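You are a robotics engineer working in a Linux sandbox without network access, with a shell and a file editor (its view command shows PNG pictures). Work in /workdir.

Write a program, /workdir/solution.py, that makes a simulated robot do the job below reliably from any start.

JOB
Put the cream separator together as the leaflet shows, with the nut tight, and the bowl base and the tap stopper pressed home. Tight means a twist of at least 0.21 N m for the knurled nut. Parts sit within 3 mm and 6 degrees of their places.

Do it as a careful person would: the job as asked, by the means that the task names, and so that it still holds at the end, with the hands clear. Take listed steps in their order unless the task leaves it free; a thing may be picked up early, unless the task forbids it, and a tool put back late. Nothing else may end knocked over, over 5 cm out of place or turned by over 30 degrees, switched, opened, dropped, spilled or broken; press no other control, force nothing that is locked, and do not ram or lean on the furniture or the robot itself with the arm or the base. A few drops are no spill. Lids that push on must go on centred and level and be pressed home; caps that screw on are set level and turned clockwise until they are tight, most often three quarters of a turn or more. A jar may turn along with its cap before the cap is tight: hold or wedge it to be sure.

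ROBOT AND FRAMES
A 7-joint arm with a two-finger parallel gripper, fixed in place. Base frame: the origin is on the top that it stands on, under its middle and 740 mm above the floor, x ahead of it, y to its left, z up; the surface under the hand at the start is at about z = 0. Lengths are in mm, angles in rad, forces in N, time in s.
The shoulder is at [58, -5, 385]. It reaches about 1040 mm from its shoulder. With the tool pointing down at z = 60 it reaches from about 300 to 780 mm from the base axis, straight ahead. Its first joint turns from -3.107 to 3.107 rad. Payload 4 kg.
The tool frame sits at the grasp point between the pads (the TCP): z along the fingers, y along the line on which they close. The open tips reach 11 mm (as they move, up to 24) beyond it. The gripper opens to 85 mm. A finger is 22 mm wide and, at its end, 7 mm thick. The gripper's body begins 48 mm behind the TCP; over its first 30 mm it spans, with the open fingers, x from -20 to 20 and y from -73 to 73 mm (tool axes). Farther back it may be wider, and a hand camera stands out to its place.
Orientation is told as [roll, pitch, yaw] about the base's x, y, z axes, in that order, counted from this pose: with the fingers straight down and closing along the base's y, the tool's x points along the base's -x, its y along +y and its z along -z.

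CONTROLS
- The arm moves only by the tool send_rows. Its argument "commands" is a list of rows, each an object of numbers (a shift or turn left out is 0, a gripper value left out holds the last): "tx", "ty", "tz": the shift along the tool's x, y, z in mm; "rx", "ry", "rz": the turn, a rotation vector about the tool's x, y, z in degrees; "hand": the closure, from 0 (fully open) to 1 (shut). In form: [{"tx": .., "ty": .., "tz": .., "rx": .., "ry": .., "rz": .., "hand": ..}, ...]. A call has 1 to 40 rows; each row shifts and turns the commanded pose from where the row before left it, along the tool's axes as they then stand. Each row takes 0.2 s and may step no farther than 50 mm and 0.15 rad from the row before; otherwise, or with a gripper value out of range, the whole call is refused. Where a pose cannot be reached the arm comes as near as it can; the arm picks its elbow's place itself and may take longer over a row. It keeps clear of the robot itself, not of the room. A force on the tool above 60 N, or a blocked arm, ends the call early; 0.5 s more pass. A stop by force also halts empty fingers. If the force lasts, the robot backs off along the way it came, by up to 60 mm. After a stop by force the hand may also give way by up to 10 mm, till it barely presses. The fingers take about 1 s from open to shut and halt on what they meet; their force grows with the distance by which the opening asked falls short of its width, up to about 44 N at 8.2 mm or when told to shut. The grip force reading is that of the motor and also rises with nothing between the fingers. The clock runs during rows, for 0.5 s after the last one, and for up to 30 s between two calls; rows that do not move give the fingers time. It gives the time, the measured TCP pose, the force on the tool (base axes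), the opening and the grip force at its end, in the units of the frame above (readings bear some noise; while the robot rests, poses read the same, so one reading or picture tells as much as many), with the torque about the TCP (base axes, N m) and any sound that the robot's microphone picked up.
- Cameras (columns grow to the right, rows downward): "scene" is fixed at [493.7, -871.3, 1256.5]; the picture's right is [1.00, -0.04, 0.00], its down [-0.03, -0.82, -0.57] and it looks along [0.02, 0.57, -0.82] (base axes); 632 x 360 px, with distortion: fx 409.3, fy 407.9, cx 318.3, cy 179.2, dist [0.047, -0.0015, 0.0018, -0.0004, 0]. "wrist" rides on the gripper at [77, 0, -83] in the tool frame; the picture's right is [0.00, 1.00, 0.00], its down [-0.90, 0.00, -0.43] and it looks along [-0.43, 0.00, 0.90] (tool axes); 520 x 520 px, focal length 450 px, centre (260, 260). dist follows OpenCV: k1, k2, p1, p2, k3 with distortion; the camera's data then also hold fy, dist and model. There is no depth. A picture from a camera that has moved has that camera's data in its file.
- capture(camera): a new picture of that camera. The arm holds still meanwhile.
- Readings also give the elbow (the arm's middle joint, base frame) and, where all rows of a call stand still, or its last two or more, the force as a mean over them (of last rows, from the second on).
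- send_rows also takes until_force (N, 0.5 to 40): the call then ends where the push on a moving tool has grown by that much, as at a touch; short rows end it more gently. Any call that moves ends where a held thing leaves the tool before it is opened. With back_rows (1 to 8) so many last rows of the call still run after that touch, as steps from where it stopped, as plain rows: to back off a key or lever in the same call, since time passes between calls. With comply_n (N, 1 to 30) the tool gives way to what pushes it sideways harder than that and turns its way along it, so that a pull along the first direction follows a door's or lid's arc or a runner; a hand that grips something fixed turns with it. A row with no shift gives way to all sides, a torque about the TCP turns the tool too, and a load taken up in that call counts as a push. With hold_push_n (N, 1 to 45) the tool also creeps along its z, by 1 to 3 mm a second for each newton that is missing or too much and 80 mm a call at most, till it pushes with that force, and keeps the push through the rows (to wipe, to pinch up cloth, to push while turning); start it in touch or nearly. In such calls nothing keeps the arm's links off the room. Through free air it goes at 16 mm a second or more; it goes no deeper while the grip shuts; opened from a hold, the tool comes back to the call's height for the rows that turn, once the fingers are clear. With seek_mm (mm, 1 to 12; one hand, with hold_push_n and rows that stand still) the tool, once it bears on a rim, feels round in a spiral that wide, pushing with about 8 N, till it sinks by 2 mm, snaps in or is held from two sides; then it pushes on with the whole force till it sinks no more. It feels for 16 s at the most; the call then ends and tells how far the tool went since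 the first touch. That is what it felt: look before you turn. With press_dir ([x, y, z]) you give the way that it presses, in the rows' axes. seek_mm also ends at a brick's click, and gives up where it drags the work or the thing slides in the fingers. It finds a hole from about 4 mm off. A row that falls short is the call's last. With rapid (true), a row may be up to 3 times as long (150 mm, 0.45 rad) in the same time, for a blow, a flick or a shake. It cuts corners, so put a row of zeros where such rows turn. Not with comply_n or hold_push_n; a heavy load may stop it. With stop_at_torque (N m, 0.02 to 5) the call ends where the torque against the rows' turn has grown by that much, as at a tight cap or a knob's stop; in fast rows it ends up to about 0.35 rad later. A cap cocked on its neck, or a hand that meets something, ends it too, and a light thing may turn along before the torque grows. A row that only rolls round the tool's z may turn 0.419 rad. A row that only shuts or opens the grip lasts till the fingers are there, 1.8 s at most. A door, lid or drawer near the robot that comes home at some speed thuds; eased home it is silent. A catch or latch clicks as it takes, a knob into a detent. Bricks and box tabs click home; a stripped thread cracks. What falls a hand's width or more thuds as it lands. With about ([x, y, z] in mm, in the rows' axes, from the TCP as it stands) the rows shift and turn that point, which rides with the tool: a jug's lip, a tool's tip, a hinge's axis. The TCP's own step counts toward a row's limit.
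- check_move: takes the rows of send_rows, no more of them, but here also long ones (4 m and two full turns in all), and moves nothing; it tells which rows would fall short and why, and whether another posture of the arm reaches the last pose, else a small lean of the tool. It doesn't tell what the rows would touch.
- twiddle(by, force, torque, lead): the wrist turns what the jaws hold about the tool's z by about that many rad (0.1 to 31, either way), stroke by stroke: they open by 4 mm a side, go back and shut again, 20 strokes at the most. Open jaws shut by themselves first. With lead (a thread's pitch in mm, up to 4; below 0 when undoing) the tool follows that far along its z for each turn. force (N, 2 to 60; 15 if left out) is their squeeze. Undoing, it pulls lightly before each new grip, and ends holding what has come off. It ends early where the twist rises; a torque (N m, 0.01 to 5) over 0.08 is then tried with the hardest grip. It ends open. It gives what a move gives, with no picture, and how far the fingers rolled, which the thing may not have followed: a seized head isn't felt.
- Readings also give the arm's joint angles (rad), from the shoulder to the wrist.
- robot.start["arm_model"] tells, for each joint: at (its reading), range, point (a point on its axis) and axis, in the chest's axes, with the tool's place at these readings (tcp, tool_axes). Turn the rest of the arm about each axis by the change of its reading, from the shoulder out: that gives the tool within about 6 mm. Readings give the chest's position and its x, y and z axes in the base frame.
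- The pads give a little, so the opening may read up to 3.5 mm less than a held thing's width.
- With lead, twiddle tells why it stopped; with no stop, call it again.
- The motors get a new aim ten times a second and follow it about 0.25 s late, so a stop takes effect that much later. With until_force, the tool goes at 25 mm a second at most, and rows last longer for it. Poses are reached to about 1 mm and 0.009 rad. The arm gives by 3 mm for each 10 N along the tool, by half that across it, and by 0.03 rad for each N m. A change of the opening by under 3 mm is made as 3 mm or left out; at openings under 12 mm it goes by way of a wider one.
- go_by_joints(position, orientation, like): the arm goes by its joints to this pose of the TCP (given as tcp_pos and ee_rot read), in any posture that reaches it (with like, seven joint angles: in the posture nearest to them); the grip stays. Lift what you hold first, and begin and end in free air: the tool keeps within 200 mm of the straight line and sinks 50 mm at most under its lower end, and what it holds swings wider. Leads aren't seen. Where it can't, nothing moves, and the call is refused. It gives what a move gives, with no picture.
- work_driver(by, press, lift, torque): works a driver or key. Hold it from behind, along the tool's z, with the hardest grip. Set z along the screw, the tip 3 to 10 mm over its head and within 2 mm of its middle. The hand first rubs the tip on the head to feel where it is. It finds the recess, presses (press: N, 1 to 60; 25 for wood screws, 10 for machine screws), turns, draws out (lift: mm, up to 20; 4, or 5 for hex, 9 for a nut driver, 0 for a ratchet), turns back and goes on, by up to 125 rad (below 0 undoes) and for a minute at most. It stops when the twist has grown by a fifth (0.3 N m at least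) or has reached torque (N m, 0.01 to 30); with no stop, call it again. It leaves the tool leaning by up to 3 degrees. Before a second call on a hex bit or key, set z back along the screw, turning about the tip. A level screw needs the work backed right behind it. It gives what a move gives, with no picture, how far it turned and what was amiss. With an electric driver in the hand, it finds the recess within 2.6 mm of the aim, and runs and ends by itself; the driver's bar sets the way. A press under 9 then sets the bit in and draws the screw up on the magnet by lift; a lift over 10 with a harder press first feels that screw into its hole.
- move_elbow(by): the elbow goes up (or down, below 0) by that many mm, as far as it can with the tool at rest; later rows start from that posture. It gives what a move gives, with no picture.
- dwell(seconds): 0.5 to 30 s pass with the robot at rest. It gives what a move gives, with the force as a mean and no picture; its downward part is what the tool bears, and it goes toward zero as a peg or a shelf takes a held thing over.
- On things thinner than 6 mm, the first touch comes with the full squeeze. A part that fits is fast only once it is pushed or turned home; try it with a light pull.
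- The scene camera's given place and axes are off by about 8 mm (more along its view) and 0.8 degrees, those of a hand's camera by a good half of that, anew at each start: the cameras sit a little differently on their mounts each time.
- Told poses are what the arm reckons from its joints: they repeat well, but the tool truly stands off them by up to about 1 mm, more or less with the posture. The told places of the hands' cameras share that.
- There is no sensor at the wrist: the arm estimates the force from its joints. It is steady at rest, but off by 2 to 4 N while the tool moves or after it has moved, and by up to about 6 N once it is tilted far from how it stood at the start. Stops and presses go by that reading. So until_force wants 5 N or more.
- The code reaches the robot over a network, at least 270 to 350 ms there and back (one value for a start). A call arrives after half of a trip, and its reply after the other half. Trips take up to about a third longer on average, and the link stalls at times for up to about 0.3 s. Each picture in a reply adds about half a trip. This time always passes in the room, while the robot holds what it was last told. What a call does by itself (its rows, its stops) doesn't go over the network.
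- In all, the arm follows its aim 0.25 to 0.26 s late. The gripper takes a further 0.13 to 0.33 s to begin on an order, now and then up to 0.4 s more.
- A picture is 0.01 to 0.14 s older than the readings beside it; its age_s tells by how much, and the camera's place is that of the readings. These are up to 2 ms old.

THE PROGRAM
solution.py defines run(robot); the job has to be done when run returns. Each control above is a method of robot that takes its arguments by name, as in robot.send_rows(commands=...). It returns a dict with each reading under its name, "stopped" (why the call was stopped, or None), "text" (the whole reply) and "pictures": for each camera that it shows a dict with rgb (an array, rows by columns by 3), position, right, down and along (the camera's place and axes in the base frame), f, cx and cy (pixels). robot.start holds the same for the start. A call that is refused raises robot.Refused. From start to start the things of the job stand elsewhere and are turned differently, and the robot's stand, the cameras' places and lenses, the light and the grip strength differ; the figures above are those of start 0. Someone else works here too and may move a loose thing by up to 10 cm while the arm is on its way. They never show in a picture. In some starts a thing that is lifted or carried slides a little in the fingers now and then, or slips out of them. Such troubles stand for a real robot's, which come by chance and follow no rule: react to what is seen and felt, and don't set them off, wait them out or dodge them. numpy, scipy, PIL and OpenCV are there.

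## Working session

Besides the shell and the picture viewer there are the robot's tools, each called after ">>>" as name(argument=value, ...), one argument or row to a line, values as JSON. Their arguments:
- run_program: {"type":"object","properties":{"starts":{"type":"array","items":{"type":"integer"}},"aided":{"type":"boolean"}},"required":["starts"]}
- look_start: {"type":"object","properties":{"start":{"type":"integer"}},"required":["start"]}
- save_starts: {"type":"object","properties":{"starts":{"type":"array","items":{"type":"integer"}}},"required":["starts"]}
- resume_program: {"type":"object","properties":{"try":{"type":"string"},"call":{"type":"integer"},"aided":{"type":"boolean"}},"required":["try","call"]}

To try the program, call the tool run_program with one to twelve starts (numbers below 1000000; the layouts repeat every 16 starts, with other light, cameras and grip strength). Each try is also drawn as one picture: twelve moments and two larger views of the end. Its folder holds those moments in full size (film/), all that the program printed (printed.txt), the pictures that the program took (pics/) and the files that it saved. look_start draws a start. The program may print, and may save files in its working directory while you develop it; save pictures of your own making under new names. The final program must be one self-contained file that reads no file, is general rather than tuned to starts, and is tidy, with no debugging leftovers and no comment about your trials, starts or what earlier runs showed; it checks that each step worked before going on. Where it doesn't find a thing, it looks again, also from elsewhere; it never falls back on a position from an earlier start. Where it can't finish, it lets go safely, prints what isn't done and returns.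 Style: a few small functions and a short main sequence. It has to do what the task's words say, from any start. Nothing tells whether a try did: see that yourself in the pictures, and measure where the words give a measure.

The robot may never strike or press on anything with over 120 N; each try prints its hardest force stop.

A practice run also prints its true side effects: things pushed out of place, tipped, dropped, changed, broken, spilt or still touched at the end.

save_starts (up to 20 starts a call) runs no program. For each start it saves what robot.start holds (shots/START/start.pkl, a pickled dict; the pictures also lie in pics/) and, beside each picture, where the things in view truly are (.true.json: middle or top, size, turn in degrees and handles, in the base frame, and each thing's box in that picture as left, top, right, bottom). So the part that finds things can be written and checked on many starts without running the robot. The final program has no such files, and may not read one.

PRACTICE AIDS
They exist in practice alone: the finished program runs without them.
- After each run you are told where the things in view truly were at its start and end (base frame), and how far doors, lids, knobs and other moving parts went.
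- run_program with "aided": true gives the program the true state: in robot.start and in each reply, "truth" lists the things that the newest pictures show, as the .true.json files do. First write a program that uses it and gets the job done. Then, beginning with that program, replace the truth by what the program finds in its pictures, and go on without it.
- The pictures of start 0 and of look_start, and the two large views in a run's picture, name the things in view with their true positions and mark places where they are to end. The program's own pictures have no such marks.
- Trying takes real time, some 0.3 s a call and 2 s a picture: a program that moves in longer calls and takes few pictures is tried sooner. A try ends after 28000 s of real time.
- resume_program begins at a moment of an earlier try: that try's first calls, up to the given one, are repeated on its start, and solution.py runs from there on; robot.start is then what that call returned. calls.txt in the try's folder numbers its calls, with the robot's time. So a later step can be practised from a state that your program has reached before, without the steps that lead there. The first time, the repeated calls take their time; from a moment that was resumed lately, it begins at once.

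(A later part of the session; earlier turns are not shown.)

View /workdir/tmp/a.png

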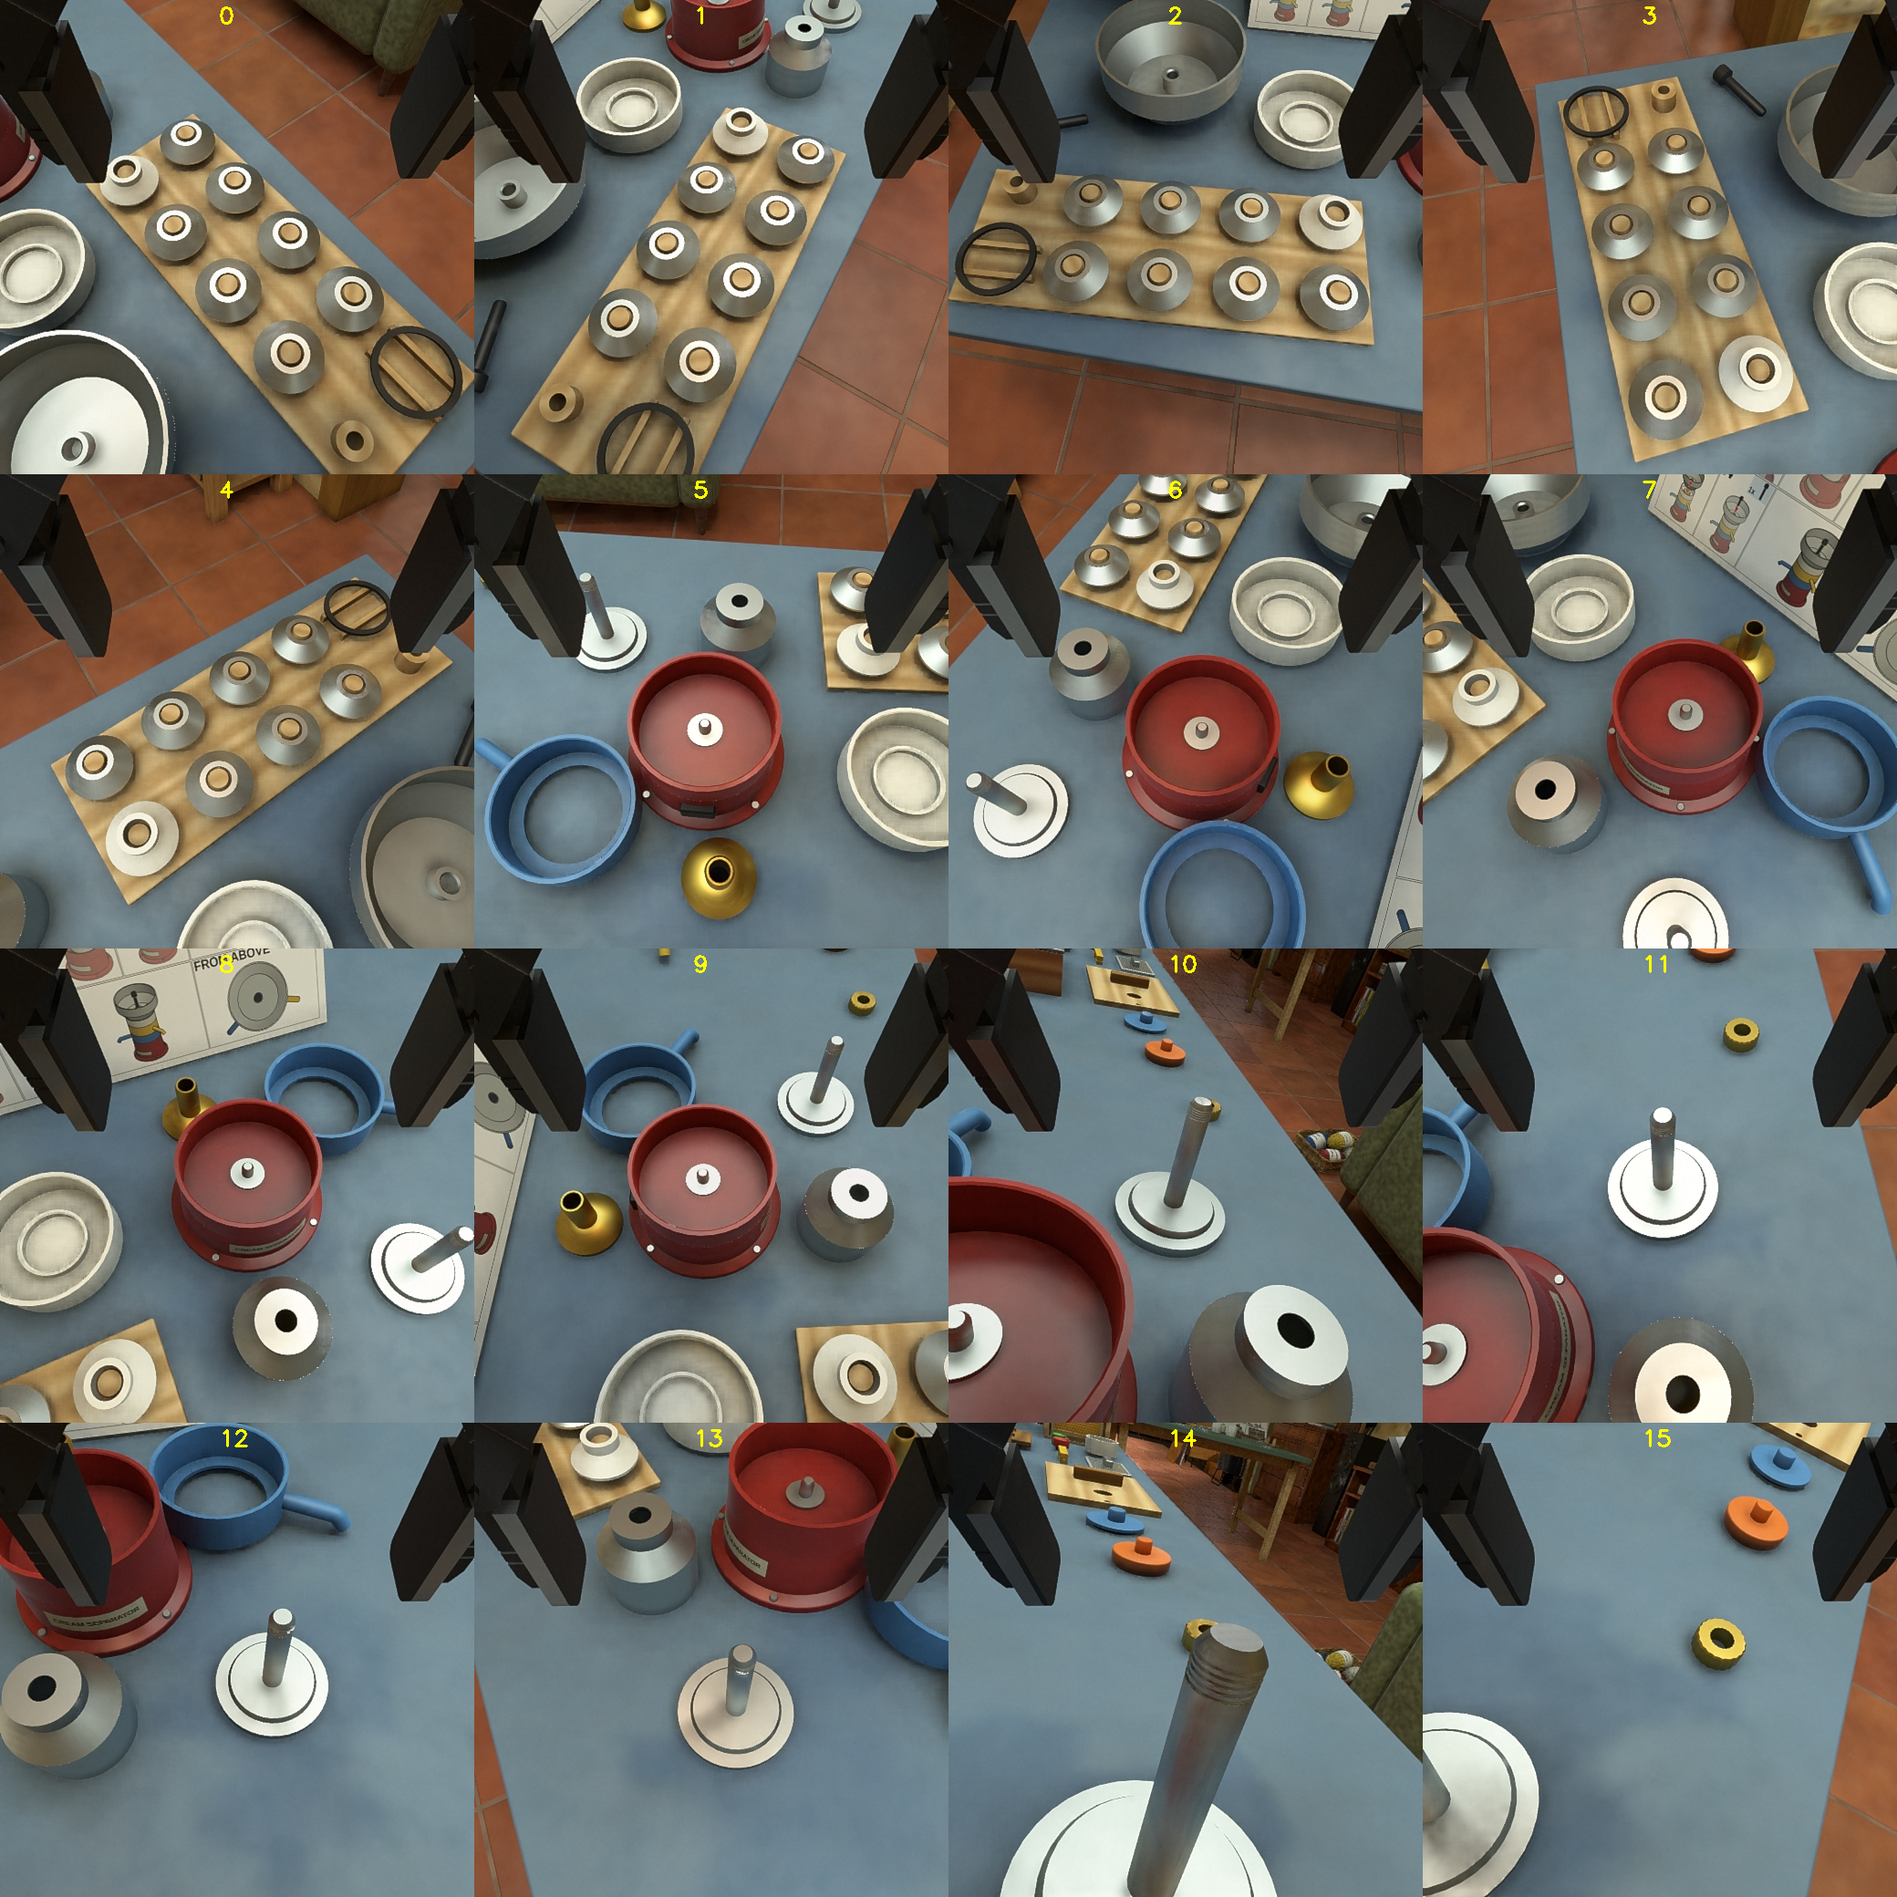

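View /workdir/tmp/b.png

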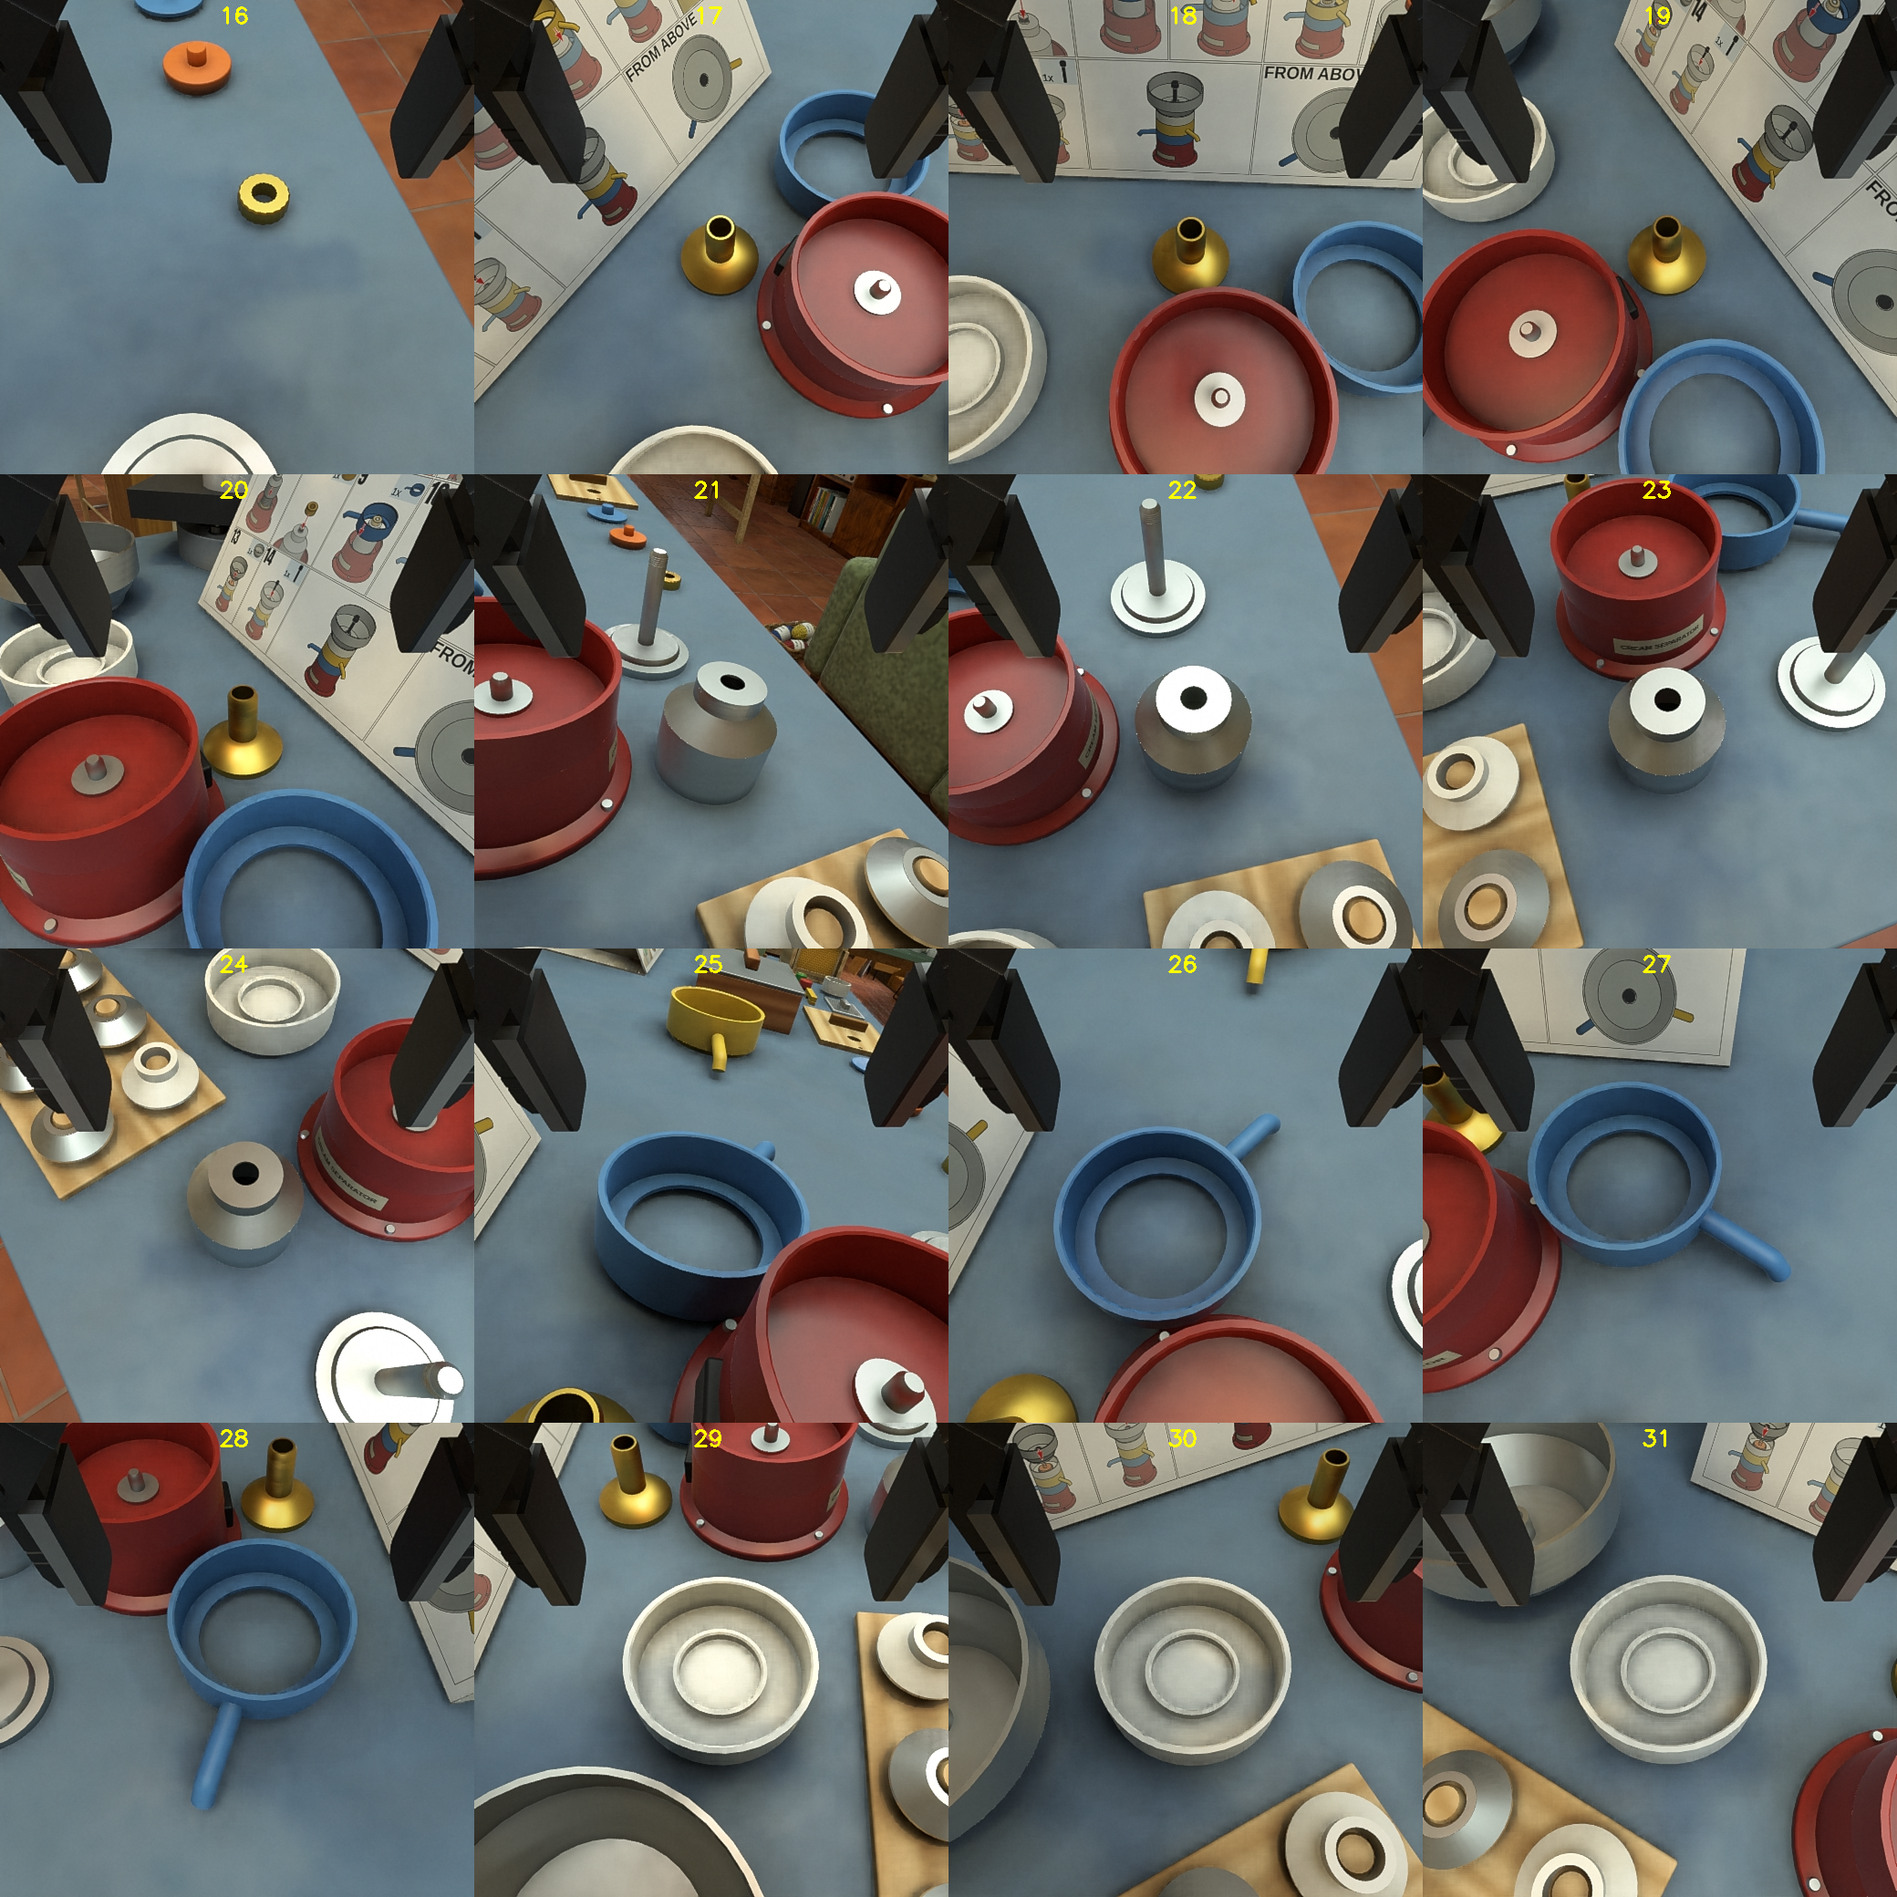

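View /workdir/tmp/c.png

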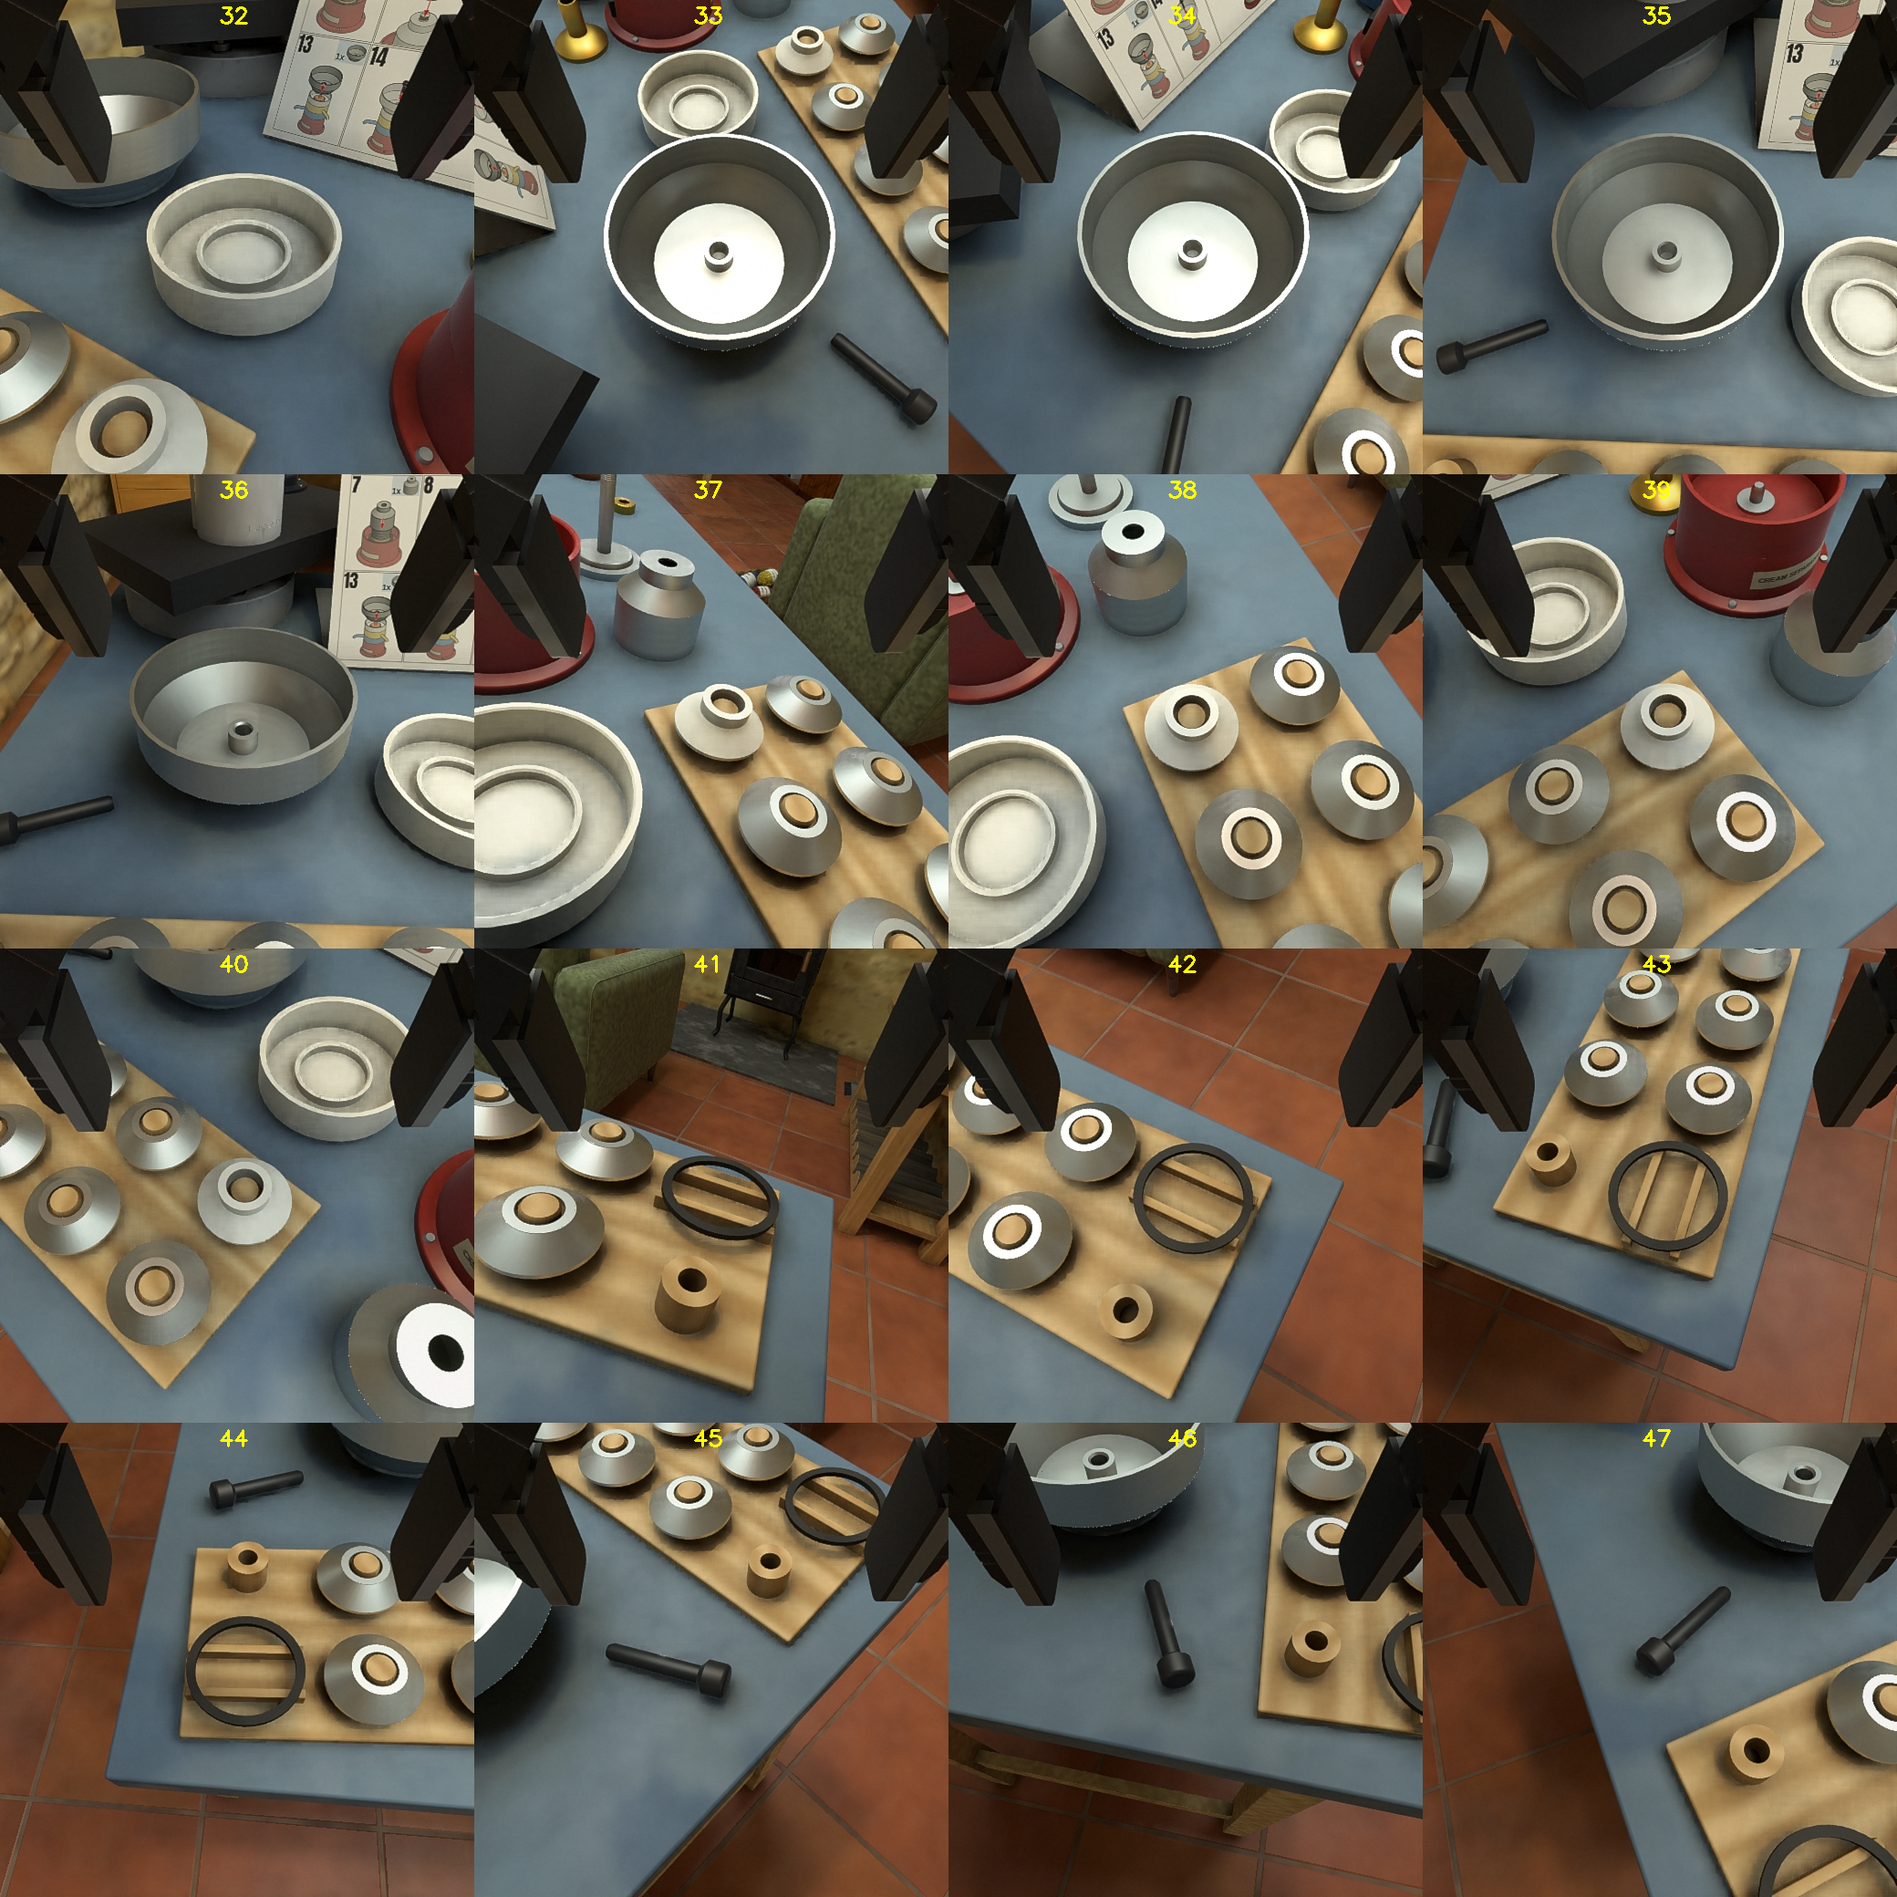

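```bash
cd /workdir; cat > dev/ba.py <<'EOF'
import pickle,cv2,numpy as np,sys
from scipy.spatial.transform import Rotation as Rot
from scipy.optimize import least_squares
np.set_printoptions(precision=4,suppress=True,linewidth=200)
L=pickle.load(open('runs/007_start0/log.pkl','rb'))
def cam(p): return np.array(p['position']),Rot.from_matrix(np.column_stack([p['right'],p['down'],p['along']])).as_matrix()
R0=np.diag([-1.,1,-1])
rel=[];relR=[]
for l in L:
    c,R=cam(l['pic']); T=Rot.from_euler('xyz',l['r']['ee_rot']).as_matrix()@R0
    rel.append(T.T@(c-l['r']['tcp_pos'])); relR.append(T.T@R)
print(np.mean(rel,0),np.std(rel,0)); print(np.mean(relR,0),np.std(relR,0))
mask=np.full((520,520),255,np.uint8); mask[310:,:130]=0; mask[310:,385:]=0
sift=cv2.SIFT_create(contrastThreshold=0.02)
F=[sift.detectAndCompute(cv2.cvtColor(l['pic']['rgb'],cv2.COLOR_RGB2GRAY),mask) for l in L]
C=[cam(l['pic']) for l in L]
f=449.7
def rays(i,uv,x):
    c,R=C[i]; Rc=R@Rot.from_rotvec(x[3:6]).as_matrix()
    d=np.c_[(uv-259.5)/(f*(1+x[6])),np.ones(len(uv))]@Rc.T
    return c+R@x[:3], d/np.linalg.norm(d,axis=1)[:,None]
def res(i,j,a,b,x):
    c1,d1=rays(i,a,x);c2,d2=rays(j,b,x)
    n=np.cross(d1,d2); nn=np.linalg.norm(n,axis=1)
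    t=np.einsum('ij,ij->i',np.cross(c2-c1,d2),n)/nn**2
    return (n@(c2-c1))/nn, t, nn
M=[]
bf=cv2.BFMatcher()
for i in range(52):
  for j in range(i+1,52):
    if F[i][1] is None or F[j][1] is None: continue
    m=[a for a,b in bf.knnMatch(F[i][1],F[j][1],k=2) if a.distance<0.65*b.distance]
    if len(m)<4: continue
    a=np.array([F[i][0][k.queryIdx].pt for k in m])-0.25;b=np.array([F[j][0][k.trainIdx].pt for k in m])-0.25
    r,t,nn=res(i,j,a,b,np.zeros(7))
    ok=(abs(r)<15)&(t>100)&(t<700)&(nn>0.1)
    if ok.sum()>=4: M.append((i,j,a[ok],b[ok]))
print(len(M),sum(len(m[2]) for m in M))
def fun(x): return np.concatenate([res(*m,x)[0] for m in M]+[x[6:]*0])
x=np.zeros(7)
for sc in (3,1,0.5):
    x=least_squares(fun,x,loss='cauchy',f_scale=sc,x_scale=[1,1,1,.003,.003,.003,.003]).x; print(x,np.median(abs(fun(x))))
np.save('tmp/cal0.npy',x)
EOF
python3 dev/ba.py
```

```text
[ 76.863    0.1979 -83.4231] [0.5606 0.6021 0.3946]
[[ 0.0005 -0.9026 -0.4304]
 [ 1.      0.0007 -0.0003]
 [ 0.0006 -0.4304  0.9026]] [[0.0017 0.0007 0.0015]
 [0.     0.0014 0.0018]
 [0.0014 0.0015 0.0007]]
197 1529
[ 3.7202  2.6231 -0.5766 -0.009   0.0035  0.0153 -0.0055] 1.0654723870142218
[ 4.2024  3.056  -2.9041 -0.0089  0.0027  0.0149 -0.0013] 0.9689365919773676
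[ 4.3035  3.1079 -3.3002 -0.0088  0.0026  0.0147 -0.0005] 0.9674006500828946
```

```bash
cd /workdir; cat > tmp/t.py <<'EOF'
import pickle,cv2,numpy as np,sys
from scipy.spatial.transform import Rotation as Rot
np.set_printoptions(precision=2,suppress=True,linewidth=200)
def cam(p): return np.array(p['position']),Rot.from_matrix(np.column_stack([p['right'],p['down'],p['along']])).as_matrix()
R0=np.diag([-1.,1,-1])
a=np.radians(25.5)
CR=np.array([[0,1,0],[-np.cos(a),0,-np.sin(a)],[-np.sin(a),0,np.cos(a)]]).T
for run in ('007',):
  L=pickle.load(open(f'runs/{run}_start0/log.pkl','rb'))
  for l in L:
    c,R=cam(l['pic']); T=Rot.from_euler('xyz',l['r']['ee_rot']).as_matrix()@R0
    print(l['name'],T.T@(c-l['r']['tcp_pos']),Rot.from_matrix(T.T@R@CR.T).as_rotvec()*1000,l['pic']['age_s'],np.array(l['r']['joint angles']))
for s in range(16):
    st=pickle.load(open(f'shots/{s}/start.pkl','rb'))
    c,R=cam(st['pictures']['wrist']); T=Rot.from_euler('xyz',st['ee_rot']).as_matrix()@R0
    print(s,T.T@(c-st['tcp_pos']),Rot.from_matrix(T.T@R@CR.T).as_rotvec()*1000)
EOF
python3 tmp/t.py
```

```text
rack [ 77.22  -0.75 -83.56] [-0.36 -0.19 -0.77] 0.103 [-0.31  0.37  0.6   1.88 -0.24  0.97 -1.99]
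rack [ 77.41   0.76 -83.  ] [ 1.98 -0.88  0.48] 0.113 [-0.6   0.55  0.29  1.55 -0.17  1.07 -0.88]
rack [ 76.14   0.78 -83.85] [2.89 0.56 1.8 ] 0.104 [-0.63  0.64 -0.03  1.35  0.02  1.15 -0.01]
rack [ 75.99   0.35 -82.95] [ 0.28  0.99 -0.89] 0.089 [-0.66  0.56 -0.33  1.53  0.2   1.07  0.86]
rack [ 76.43  -0.52 -83.47] [-1.13  2.2   0.68] 0.092 [-0.98  0.43 -0.7   1.85  0.33  0.98  1.92]
housing [ 76.39  -1.02 -83.15] [-3.42  3.52  0.52] 0.108 [-0.39  0.55 -0.83  1.83  0.49  0.98  1.82]
housing [ 76.08  -0.88 -83.65] [-1.97  2.57 -3.28] 0.119 [-0.11  0.6  -0.47  1.58  0.3   1.03  0.82]
housing [ 76.23  -0.03 -83.15] [ 0.46  1.66 -3.75] 0.09 [-0.04  0.64 -0.17  1.45  0.11  1.07 -0.08]
housing [ 76.86   0.38 -83.23] [ 0.82  0.98 -2.27] 0.104 [ 0.03  0.55  0.15  1.6  -0.09  1.   -0.98]
housing [ 77.28  -0.23 -83.27] [-0.07  1.23 -2.92] 0.108 [ 0.3   0.43  0.48  1.86 -0.24  0.92 -2.05]
base [ 77.91   0.01 -82.71] [-2.73 -1.85 -0.61] 0.113 [-0.18  0.67 -0.24  2.14 -0.66 -0.19 -1.84]
base [ 77.47   0.51 -82.97] [-0.48 -2.91 -1.64] 0.089 [ 0.24  0.87  0.43  1.32 -0.38  1.03 -2.1 ]
base [ 76.67   0.53 -83.61] [1.69 1.59 0.46] 0.112 [ 0.05  0.93  0.1   1.11 -0.09  1.1  -0.9 ]
base [ 76.52   0.02 -83.99] [1.16 2.05 0.37] 0.092 [-0.02  0.97 -0.19  1.04  0.17  1.13  0.19]
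nut [ 77.91  -0.18 -83.59] [-0.23 -0.5  -1.85] 0.111 [-0.05  0.98 -0.25  1.73 -0.77 -0.22 -1.8 ]
nut [ 77.06   0.52 -83.87] [ 0.71 -2.28  0.41] 0.092 [ 0.26  1.04  0.34  1.23 -0.48  0.65 -1.65]
nut [ 77.54  -0.64 -83.76] [-0.02 -0.    0.87] 0.104 [ 0.29  1.2   0.55  0.82 -0.57  1.13 -2.43]
distributor [ 77.2    0.35 -83.15] [0.28 0.06 0.65] 0.097 [ 0.46  0.44  0.4   2.09 -0.27  0.67 -1.6 ]
distributor [ 76.22   0.35 -83.25] [ 1.11 -0.21 -1.2 ] 0.092 [ 0.27  0.5   0.13  1.93 -0.09  0.72 -0.81]
distributor [ 76.31   0.03 -83.15] [ 1.78  0.43 -1.86] 0.098 [ 0.18  0.54 -0.15  1.85  0.12  0.75 -0.11]
distributor [ 75.59   0.27 -82.02] [ 1.   -0.54 -0.94] 0.094 [ 0.22  0.97 -0.12  1.15  0.09  1.43 -0.06]
hood [ 76.93  -0.38 -83.95] [ 1.55 -1.04 -1.36] 0.112 [-0.48  0.65 -0.43  2.37 -0.56 -0.4  -1.92]
hood [ 77.77  -0.04 -83.27] [-0.65 -2.88  0.23] 0.111 [ 0.15  0.74  0.47  1.62 -0.4   0.88 -2.03]
hood [ 76.74   0.84 -84.66] [2.88 0.69 1.78] 0.091 [-0.09  0.78  0.1   1.46 -0.09  0.91 -0.87]
hood [ 76.46   0.03 -83.25] [1.79 1.8  1.42] 0.095 [-0.22  0.82 -0.24  1.39  0.22  0.96  0.13]
milk [ 77.24  -0.2  -83.69] [-1.35 -1.77 -1.09] 0.094 [-0.1   0.74 -0.51  2.34 -0.64 -0.47 -1.81]
milk [ 77.41   0.31 -83.57] [ 1.5  -2.65 -0.28] 0.098 [ 0.65  0.82  0.59  1.6  -0.55  0.89 -1.92]
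milk [ 76.44   1.08 -83.17] [1.89 0.54 1.52] 0.112 [ 0.41  0.83  0.23  1.43 -0.22  0.91 -0.79]
milk [ 76.18  -0.05 -83.1 ] [0.58 2.35 1.27] 0.112 [ 0.29  0.85 -0.1   1.37  0.11  0.92  0.21]
chamber [ 77.1   -0.27 -83.5 ] [-0.16 -0.67 -3.32] 0.107 [ 0.1   0.5   0.53  2.28 -0.55  0.48 -1.33]
chamber [ 76.98   0.85 -83.44] [ 1.71 -0.76  0.34] 0.098 [-0.08  0.52  0.26  2.17 -0.27  0.49 -0.65]
chamber [ 76.21   1.36 -83.87] [3.31 2.63 1.92] 0.114 [-0.21  0.53 -0.01  2.13  0.01  0.48 -0.01]
chamber [ 76.34   0.67 -83.21] [ 0.56  2.39 -0.98] 0.088 [-0.21  0.87  0.    1.53 -0.    1.14  0.  ]
tank [ 77.1   -0.67 -83.56] [-1.44  0.78 -4.78] 0.11 [-0.31  0.1   0.69  2.44 -0.12  0.63 -1.59]
tank [ 76.9    0.99 -83.47] [0.66 0.1  2.59] 0.101 [-0.46  0.21  0.48  2.3  -0.15  0.66 -0.64]
tank [ 76.43   1.48 -83.49] [3.28 0.21 1.89] 0.117 [-0.49  0.24  0.23  2.24 -0.08  0.67  0.09]
tank [ 77.53  -0.15 -82.93] [ 1.51  0.41 -1.68] 0.1 [-0.56  0.69  0.21  1.68 -0.13  1.18  0.13]
top [ 77.2   -0.58 -83.29] [-0.23 -0.69 -0.57] 0.106 [-1.26  1.27 -1.5   2.53 -1.24 -1.29 -1.01]
top [ 77.24   0.3  -83.2 ] [ 2.18 -2.46 -0.73] 0.086 [-1.1   1.24 -1.49  1.87 -1.87 -1.4  -0.29]
top [ 76.93   1.19 -83.1 ] [ 2.77 -0.57  1.51] 0.109 [-1.06  1.37 -1.6   1.72 -1.78 -1.57  1.16]
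top [ 76.4    0.56 -83.6 ] [0.62 2.02 0.89] 0.11 [-0.96  1.44 -1.68  1.68 -1.72 -1.66  2.4 ]
ring [ 76.64  -0.37 -83.16] [-0.61 -0.18 -1.5 ] 0.094 [-1.87  1.36 -1.41  2.46 -1.06 -1.33 -1.15]
ring [ 77.43  -0.31 -83.12] [ 2.53 -1.19 -1.91] 0.11 [-1.71  1.28 -1.45  1.7  -1.85 -1.42 -0.2 ]
ring [ 77.48   0.66 -83.46] [ 1.24 -0.46  1.67] 0.1 [-1.67  1.39 -1.56  1.57 -1.75 -1.56  1.27]
ring [ 75.8    1.15 -83.8 ] [ 0.8  -0.56 -2.04] 0.1 [-1.58  1.43 -1.62  1.5  -1.71 -1.63  2.51]
stopper [ 77.05  -1.05 -83.77] [-2.11 -0.3  -4.01] 0.114 [-2.01  1.05 -1.31  2.14 -1.91 -1.1   0.03]
stopper [ 77.72   0.13 -83.33] [-0.68 -1.61  0.26] 0.091 [-1.99  1.19 -1.42  2.03 -1.86 -1.27  1.03]
stopper [ 76.96   1.15 -83.45] [ 0.79 -0.92  0.84] 0.117 [-1.92  1.29 -1.51  2.   -1.8  -1.4   1.95]
stopper [ 76.53   0.59 -83.95] [ 0.37  3.52 -1.02] 0.087 [-1.69  1.42 -1.39  1.36 -2.05 -1.71  2.35]
cream [ 77.29  -0.17 -83.96] [ 0.26 -1.78 -1.87] 0.102 [ 0.57  0.95  0.14  1.73 -2.69  0.26 -0.05]
cream [ 77.44   0.56 -83.5 ] [ 1.69 -1.27  0.43] 0.104 [ 0.2   1.01 -0.48  1.35 -2.28 -0.45  0.57]
cream [ 77.63  -0.14 -83.16] [-0.09 -2.53 -2.66] 0.106 [ 0.29  1.09 -0.46  1.02 -2.61 -0.83  0.17]
float [ 76.43   0.19 -83.75] [-0.37  1.97  0.09] 0.102 [ 0.29  0.99 -0.05  1.36 -3.04 -0.27 -3.08]
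float [ 76.5   0.3 -83.5] [ 1.23  1.73 -0.41] 0.094 [ 0.28  0.99 -0.06  1.35 -3.05 -0.28 -3.07]
float [ 76.6    0.23 -83.71] [1.48 2.12 0.4 ] 0.1 [ 0.26  1.   -0.09  1.34 -3.05 -0.29 -3.07]
0 [ 77.23  -0.4  -83.15] [-1.97  0.27 -1.07]
1 [ 77.1    0.45 -83.2 ] [ 0.66  0.46 -0.44]
2 [ 76.8  -0.7 -83.1] [-0.81  0.24 -1.08]
3 [ 76.53  -0.6  -83.35] [-0.88  1.26 -0.09]
4 [ 76.57   0.   -83.45] [-0.69 -1.31 -2.99]
5 [ 76.4    0.65 -83.2 ] [1.27 0.11 0.81]
6 [ 76.43  -0.4  -83.25] [ 0.91  1.12 -1.21]
7 [ 76.3   -0.25 -83.4 ] [-0.04  0.91  0.58]
8 [ 76.6    0.45 -83.1 ] [ 1.59 -0.99  0.31]
9 [ 77.1    0.33 -83.2 ] [-0.11 -0.3  -0.21]
10 [ 77.8  -0.4 -83.2] [-0.86  2.79  0.58]
11 [ 77.8   0.1 -83.4] [0.25 0.73 1.41]
12 [ 77.3    0.25 -83.3 ] [-0.73 -0.75 -0.31]
13 [ 76.4    0.25 -83.5 ] [-0.08  1.54 -0.69]
14 [ 76.5    0.03 -83.4 ] [ 0.22  0.73 -1.91]
15 [ 76.85   0.6  -83.13] [-1.44 -1.86  0.06]
```

```bash
cd /workdir; cat > dev/meas.py <<'EOF'
import pickle,cv2,numpy as np,sys
from scipy.spatial.transform import Rotation as Rot
from scipy.optimize import least_squares, minimize
np.set_printoptions(precision=2,suppress=True,linewidth=200)
R0=np.diag([-1.,1,-1]); a=np.radians(25.5)
CR=np.array([[0,1,0],[-np.cos(a),0,-np.sin(a)],[-np.sin(a),0,np.cos(a)]]).T; CP=np.array([76.9,0,-83.3])
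class V:
    def __init__(s,l,mode='cc'):
        p=l['pic']; s.name=l['name']; s.rgb=p['rgb']
        c=np.array(p['position']);R=Rot.from_matrix(np.column_stack([p['right'],p['down'],p['along']])).as_matrix()
        T=Rot.from_euler('xyz',l['r']['ee_rot']).as_matrix()@R0
        s.c0=c if mode[0]=='c' else l['r']['tcp_pos']+T@CP
        s.R0=R if mode[1]=='c' else T@CR
        s.T=T; s.tcp=np.array(l['r']['tcp_pos']); s.q=np.array(l['r']['joint angles'])
        s.img=cv2.GaussianBlur(p['rgb'].astype(np.float32),(0,0),0.7)
        s.gx=cv2.Sobel(s.img,-1,1,0)/8;s.gy=cv2.Sobel(s.img,-1,0,1)/8
        s.mask=np.ones((520,520),np.float32); s.mask[310:,:130]=0; s.mask[310:,385:]=0
        s.set(np.zeros(7))
    def set(s,x):
        s.c=s.c0+s.R0@x[:3]; s.R=s.R0@cv2.Rodrigues(np.array(x[3:6],float))[0]; s.f=449.7*(1+x[6])
    def proj(s,P):
        q=(P-s.c)@s.R; return q[...,:2]/np.maximum(q[...,2:],1)*s.f+259.5
def samp(im,uv):
    sh=uv.shape[:-1]; u=uv.reshape(-1,2).astype(np.float32); n=len(u); m=-n%1000
    u=np.r_[u,np.zeros((m,2),np.float32)].reshape(-1,1000,2)
    o=cv2.remap(im,u,None,cv2.INTER_LINEAR)
    return o.reshape((n+m,)+im.shape[2:])[:n].reshape(sh+im.shape[2:])
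TH=np.linspace(0,2*np.pi,72,endpoint=False)
U=np.c_[np.cos(TH),np.sin(TH),0*TH]; Tn=np.c_[-np.sin(TH),np.cos(TH),0*TH]
def circ(v,c,r):
    P=np.array(c)[...,None,:]+np.array(r)[...,None,None]*U
    uv=v.proj(P); t=v.proj(P+0.1*Tn)-uv; t/=np.linalg.norm(t,axis=-1,keepdims=True)+1e-9
    return P,uv,np.stack([t[...,1],-t[...,0]],-1)
def score(v,c,r):
    P,uv,n=circ(v,c,r)
    gx,gy=samp(v.gx,uv),samp(v.gy,uv)
    gn=np.linalg.norm(gx*n[...,:1]+gy*n[...,1:],axis=-1); gt=np.linalg.norm(gx*n[...,1:]-gy*n[...,:1],axis=-1)
    g=np.maximum(gn-2*gt,0)
    return (g/(g+15)*samp(v.mask,uv)).mean(-1)
def edges(v,c,r,k=2.0):
    P,uv,n=circ(v,c,r)
    o=np.arange(-k,k+.01,0.25)
    q=uv[:,None]+o[None,:,None]*n[:,None]
    g=np.linalg.norm(samp(v.gx,q)*n[:,None,:1]+samp(v.gy,q)*n[:,None,1:],axis=-1)
    i=g.argmax(1); ok=(i>1)&(i<len(o)-2)&(g.max(1)>8)&(samp(v.mask,uv)>0.99)
    w=np.maximum(g-0.6*g.max(1,keepdims=True),0); d=(w*o).sum(1)/(w.sum(1)+1e-9)
    return ok, uv+d[:,None]*n, n
def acc(vs,xy,rmax,zmin,zmax,st=0.5):
    r=np.arange(1,rmax,st);z=np.arange(zmin,zmax,st)
    out=np.zeros((len(z),len(r)))
    for v in vs:
        for i,zz in enumerate(z):
            out[i]+=score(v,np.array([*xy,zz])+0*r[:,None],r)
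    return r,z,out/len(vs)
def peaks(r,z,A,n=14):
    from scipy.ndimage import maximum_filter
    m=(A==maximum_filter(A,5)); ij=np.argwhere(m); ij=ij[np.argsort(-A[m])][:n]
    return [(float(r[j]),float(z[i]),round(float(A[i,j]),2)) for i,j in ij]
EOF
cat > tmp/t.py <<'EOF'
import sys; sys.path.insert(0,'dev')
from meas import *
L=pickle.load(open('runs/007_start0/log.pkl','rb'))
vs=[V(l) for l in L]; x=np.load('tmp/cal0.npy'); x[2]=0;x[6]=0
for v in vs: v.set(x)
def tri(obs):
    A=np.zeros((3,3));b=np.zeros(3)
    for i,u,w in obs:
        v=vs[i]; uv=519-np.array([u,w])*2080/1932%520
        d=v.R@np.r_[(uv-259.5)/v.f,1]; d/=np.linalg.norm(d); M=np.eye(3)-np.outer(d,d); A+=M;b+=M@v.c
    return np.linalg.solve(A,b)
print('spindle',tri([(5,718,737),(6,1224,740),(7,1717,720),(8,252,1186),(9,716,1194)]))
print('stem',tri([(10,1225,1121),(11,1693,1135),(12,288,1646),(13,756,1682)]))
print('nut',tri([(15,1752,1669),(16,269,196),(11,1774,1049)]))
print('socket',tri([(41,705,1303),(42,1146,1333),(43,1576,1172),(44,253,1585)]))
print('hood',tri([(21,745,695),(22,1215,710),(23,1698,712),(24,250,1194)]))
print('tankhole',tri([(33,732,255),(34,1214,252),(35,1697,255),(36,247,742)]))
EOF
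python3 tmp/t.py
```

```text
spindle [512.03  45.64  63.66]
stem [671.52  45.28  91.02]
nut [822.16  98.23  10.91]
socket [ 274.83 -364.07   29.82]
hood [583.85 -52.14  67.15]
tankhole [ 243.21 -151.73   26.94]
```

```bash
cd /workdir; cat > tmp/t.py <<'EOF'
import sys; sys.path.insert(0,'dev')
from meas import *
L=pickle.load(open('runs/007_start0/log.pkl','rb'))
vs=[V(l) for l in L]; x=np.load('tmp/cal0.npy'); x[2]=0;x[6]=0
for v in vs: v.set(x)
P=dict(housing=((512,45.6),range(5,10),75,90),base=((671.5,45.3),[10,11,12,13],45,100),hood=((584,-52),[21,22,23,24],45,75),disc=((437,-195),[0,1,2,3,4,37,38,39,40],35,45),chamber=((381,-66),range(29,33),62,45),tank=((244,-152),range(33,37),85,80))
for k,(xy,ids,rm,zm) in P.items():
    r,z,A=acc([vs[i] for i in ids],xy,rm,-3,zm)
    print(k,peaks(r,z,A,10))
EOF
python3 tmp/t.py
```

```text
housing [(14.0, 52.0, 0.82), (56.5, 76.0, 0.61), (53.0, 74.5, 0.6), (2.5, 63.0, 0.59), (55.5, 71.0, 0.54), (4.5, 51.0, 0.47), (54.5, 80.0, 0.47), (5.5, 60.5, 0.37), (51.0, 52.0, 0.36), (69.5, 2.5, 0.35)]
base [(4.5, 91.0, 0.75), (38.5, 8.0, 0.75), (28.0, 12.0, 0.65), (30.5, 10.0, 0.64), (30.0, 8.0, 0.61), (6.5, 12.5, 0.43), (33.0, 19.0, 0.32), (7.0, 88.0, 0.31), (31.0, 23.0, 0.31), (36.0, -3.0, 0.3)]
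hood [(7.5, 67.5, 0.85), (21.0, 67.0, 0.74), (35.5, 41.5, 0.42), (23.0, 62.5, 0.28), (15.5, 52.0, 0.27), (21.0, 56.5, 0.24), (19.0, 60.5, 0.23), (10.5, 60.0, 0.2), (1.0, 52.5, 0.2), (10.0, 74.0, 0.19)]
disc [(10.5, 32.5, 0.7), (16.0, 33.5, 0.6), (8.5, 35.5, 0.6), (13.0, 38.5, 0.4), (13.5, 27.5, 0.39), (30.0, 20.5, 0.37), (32.5, 15.0, 0.21), (29.5, 5.5, 0.17), (26.0, -0.5, 0.15), (5.0, 14.5, 0.15)]
chamber [(56.5, 35.5, 0.69), (52.5, 35.0, 0.62), (29.0, 17.0, 0.59), (26.0, 15.0, 0.54), (28.0, 11.5, 0.49), (53.5, 39.0, 0.48), (26.5, 7.5, 0.44), (55.5, 29.5, 0.44), (24.5, 11.0, 0.41), (28.0, 3.5, 0.39)]
tank [(8.0, 27.5, 0.71), (79.0, 72.0, 0.69), (76.0, 72.0, 0.67), (53.5, 9.5, 0.66), (78.5, 69.0, 0.54), (9.5, 22.5, 0.46), (12.5, 11.5, 0.35), (12.0, 10.0, 0.35), (74.5, 40.5, 0.35), (77.5, 36.5, 0.33)]
```

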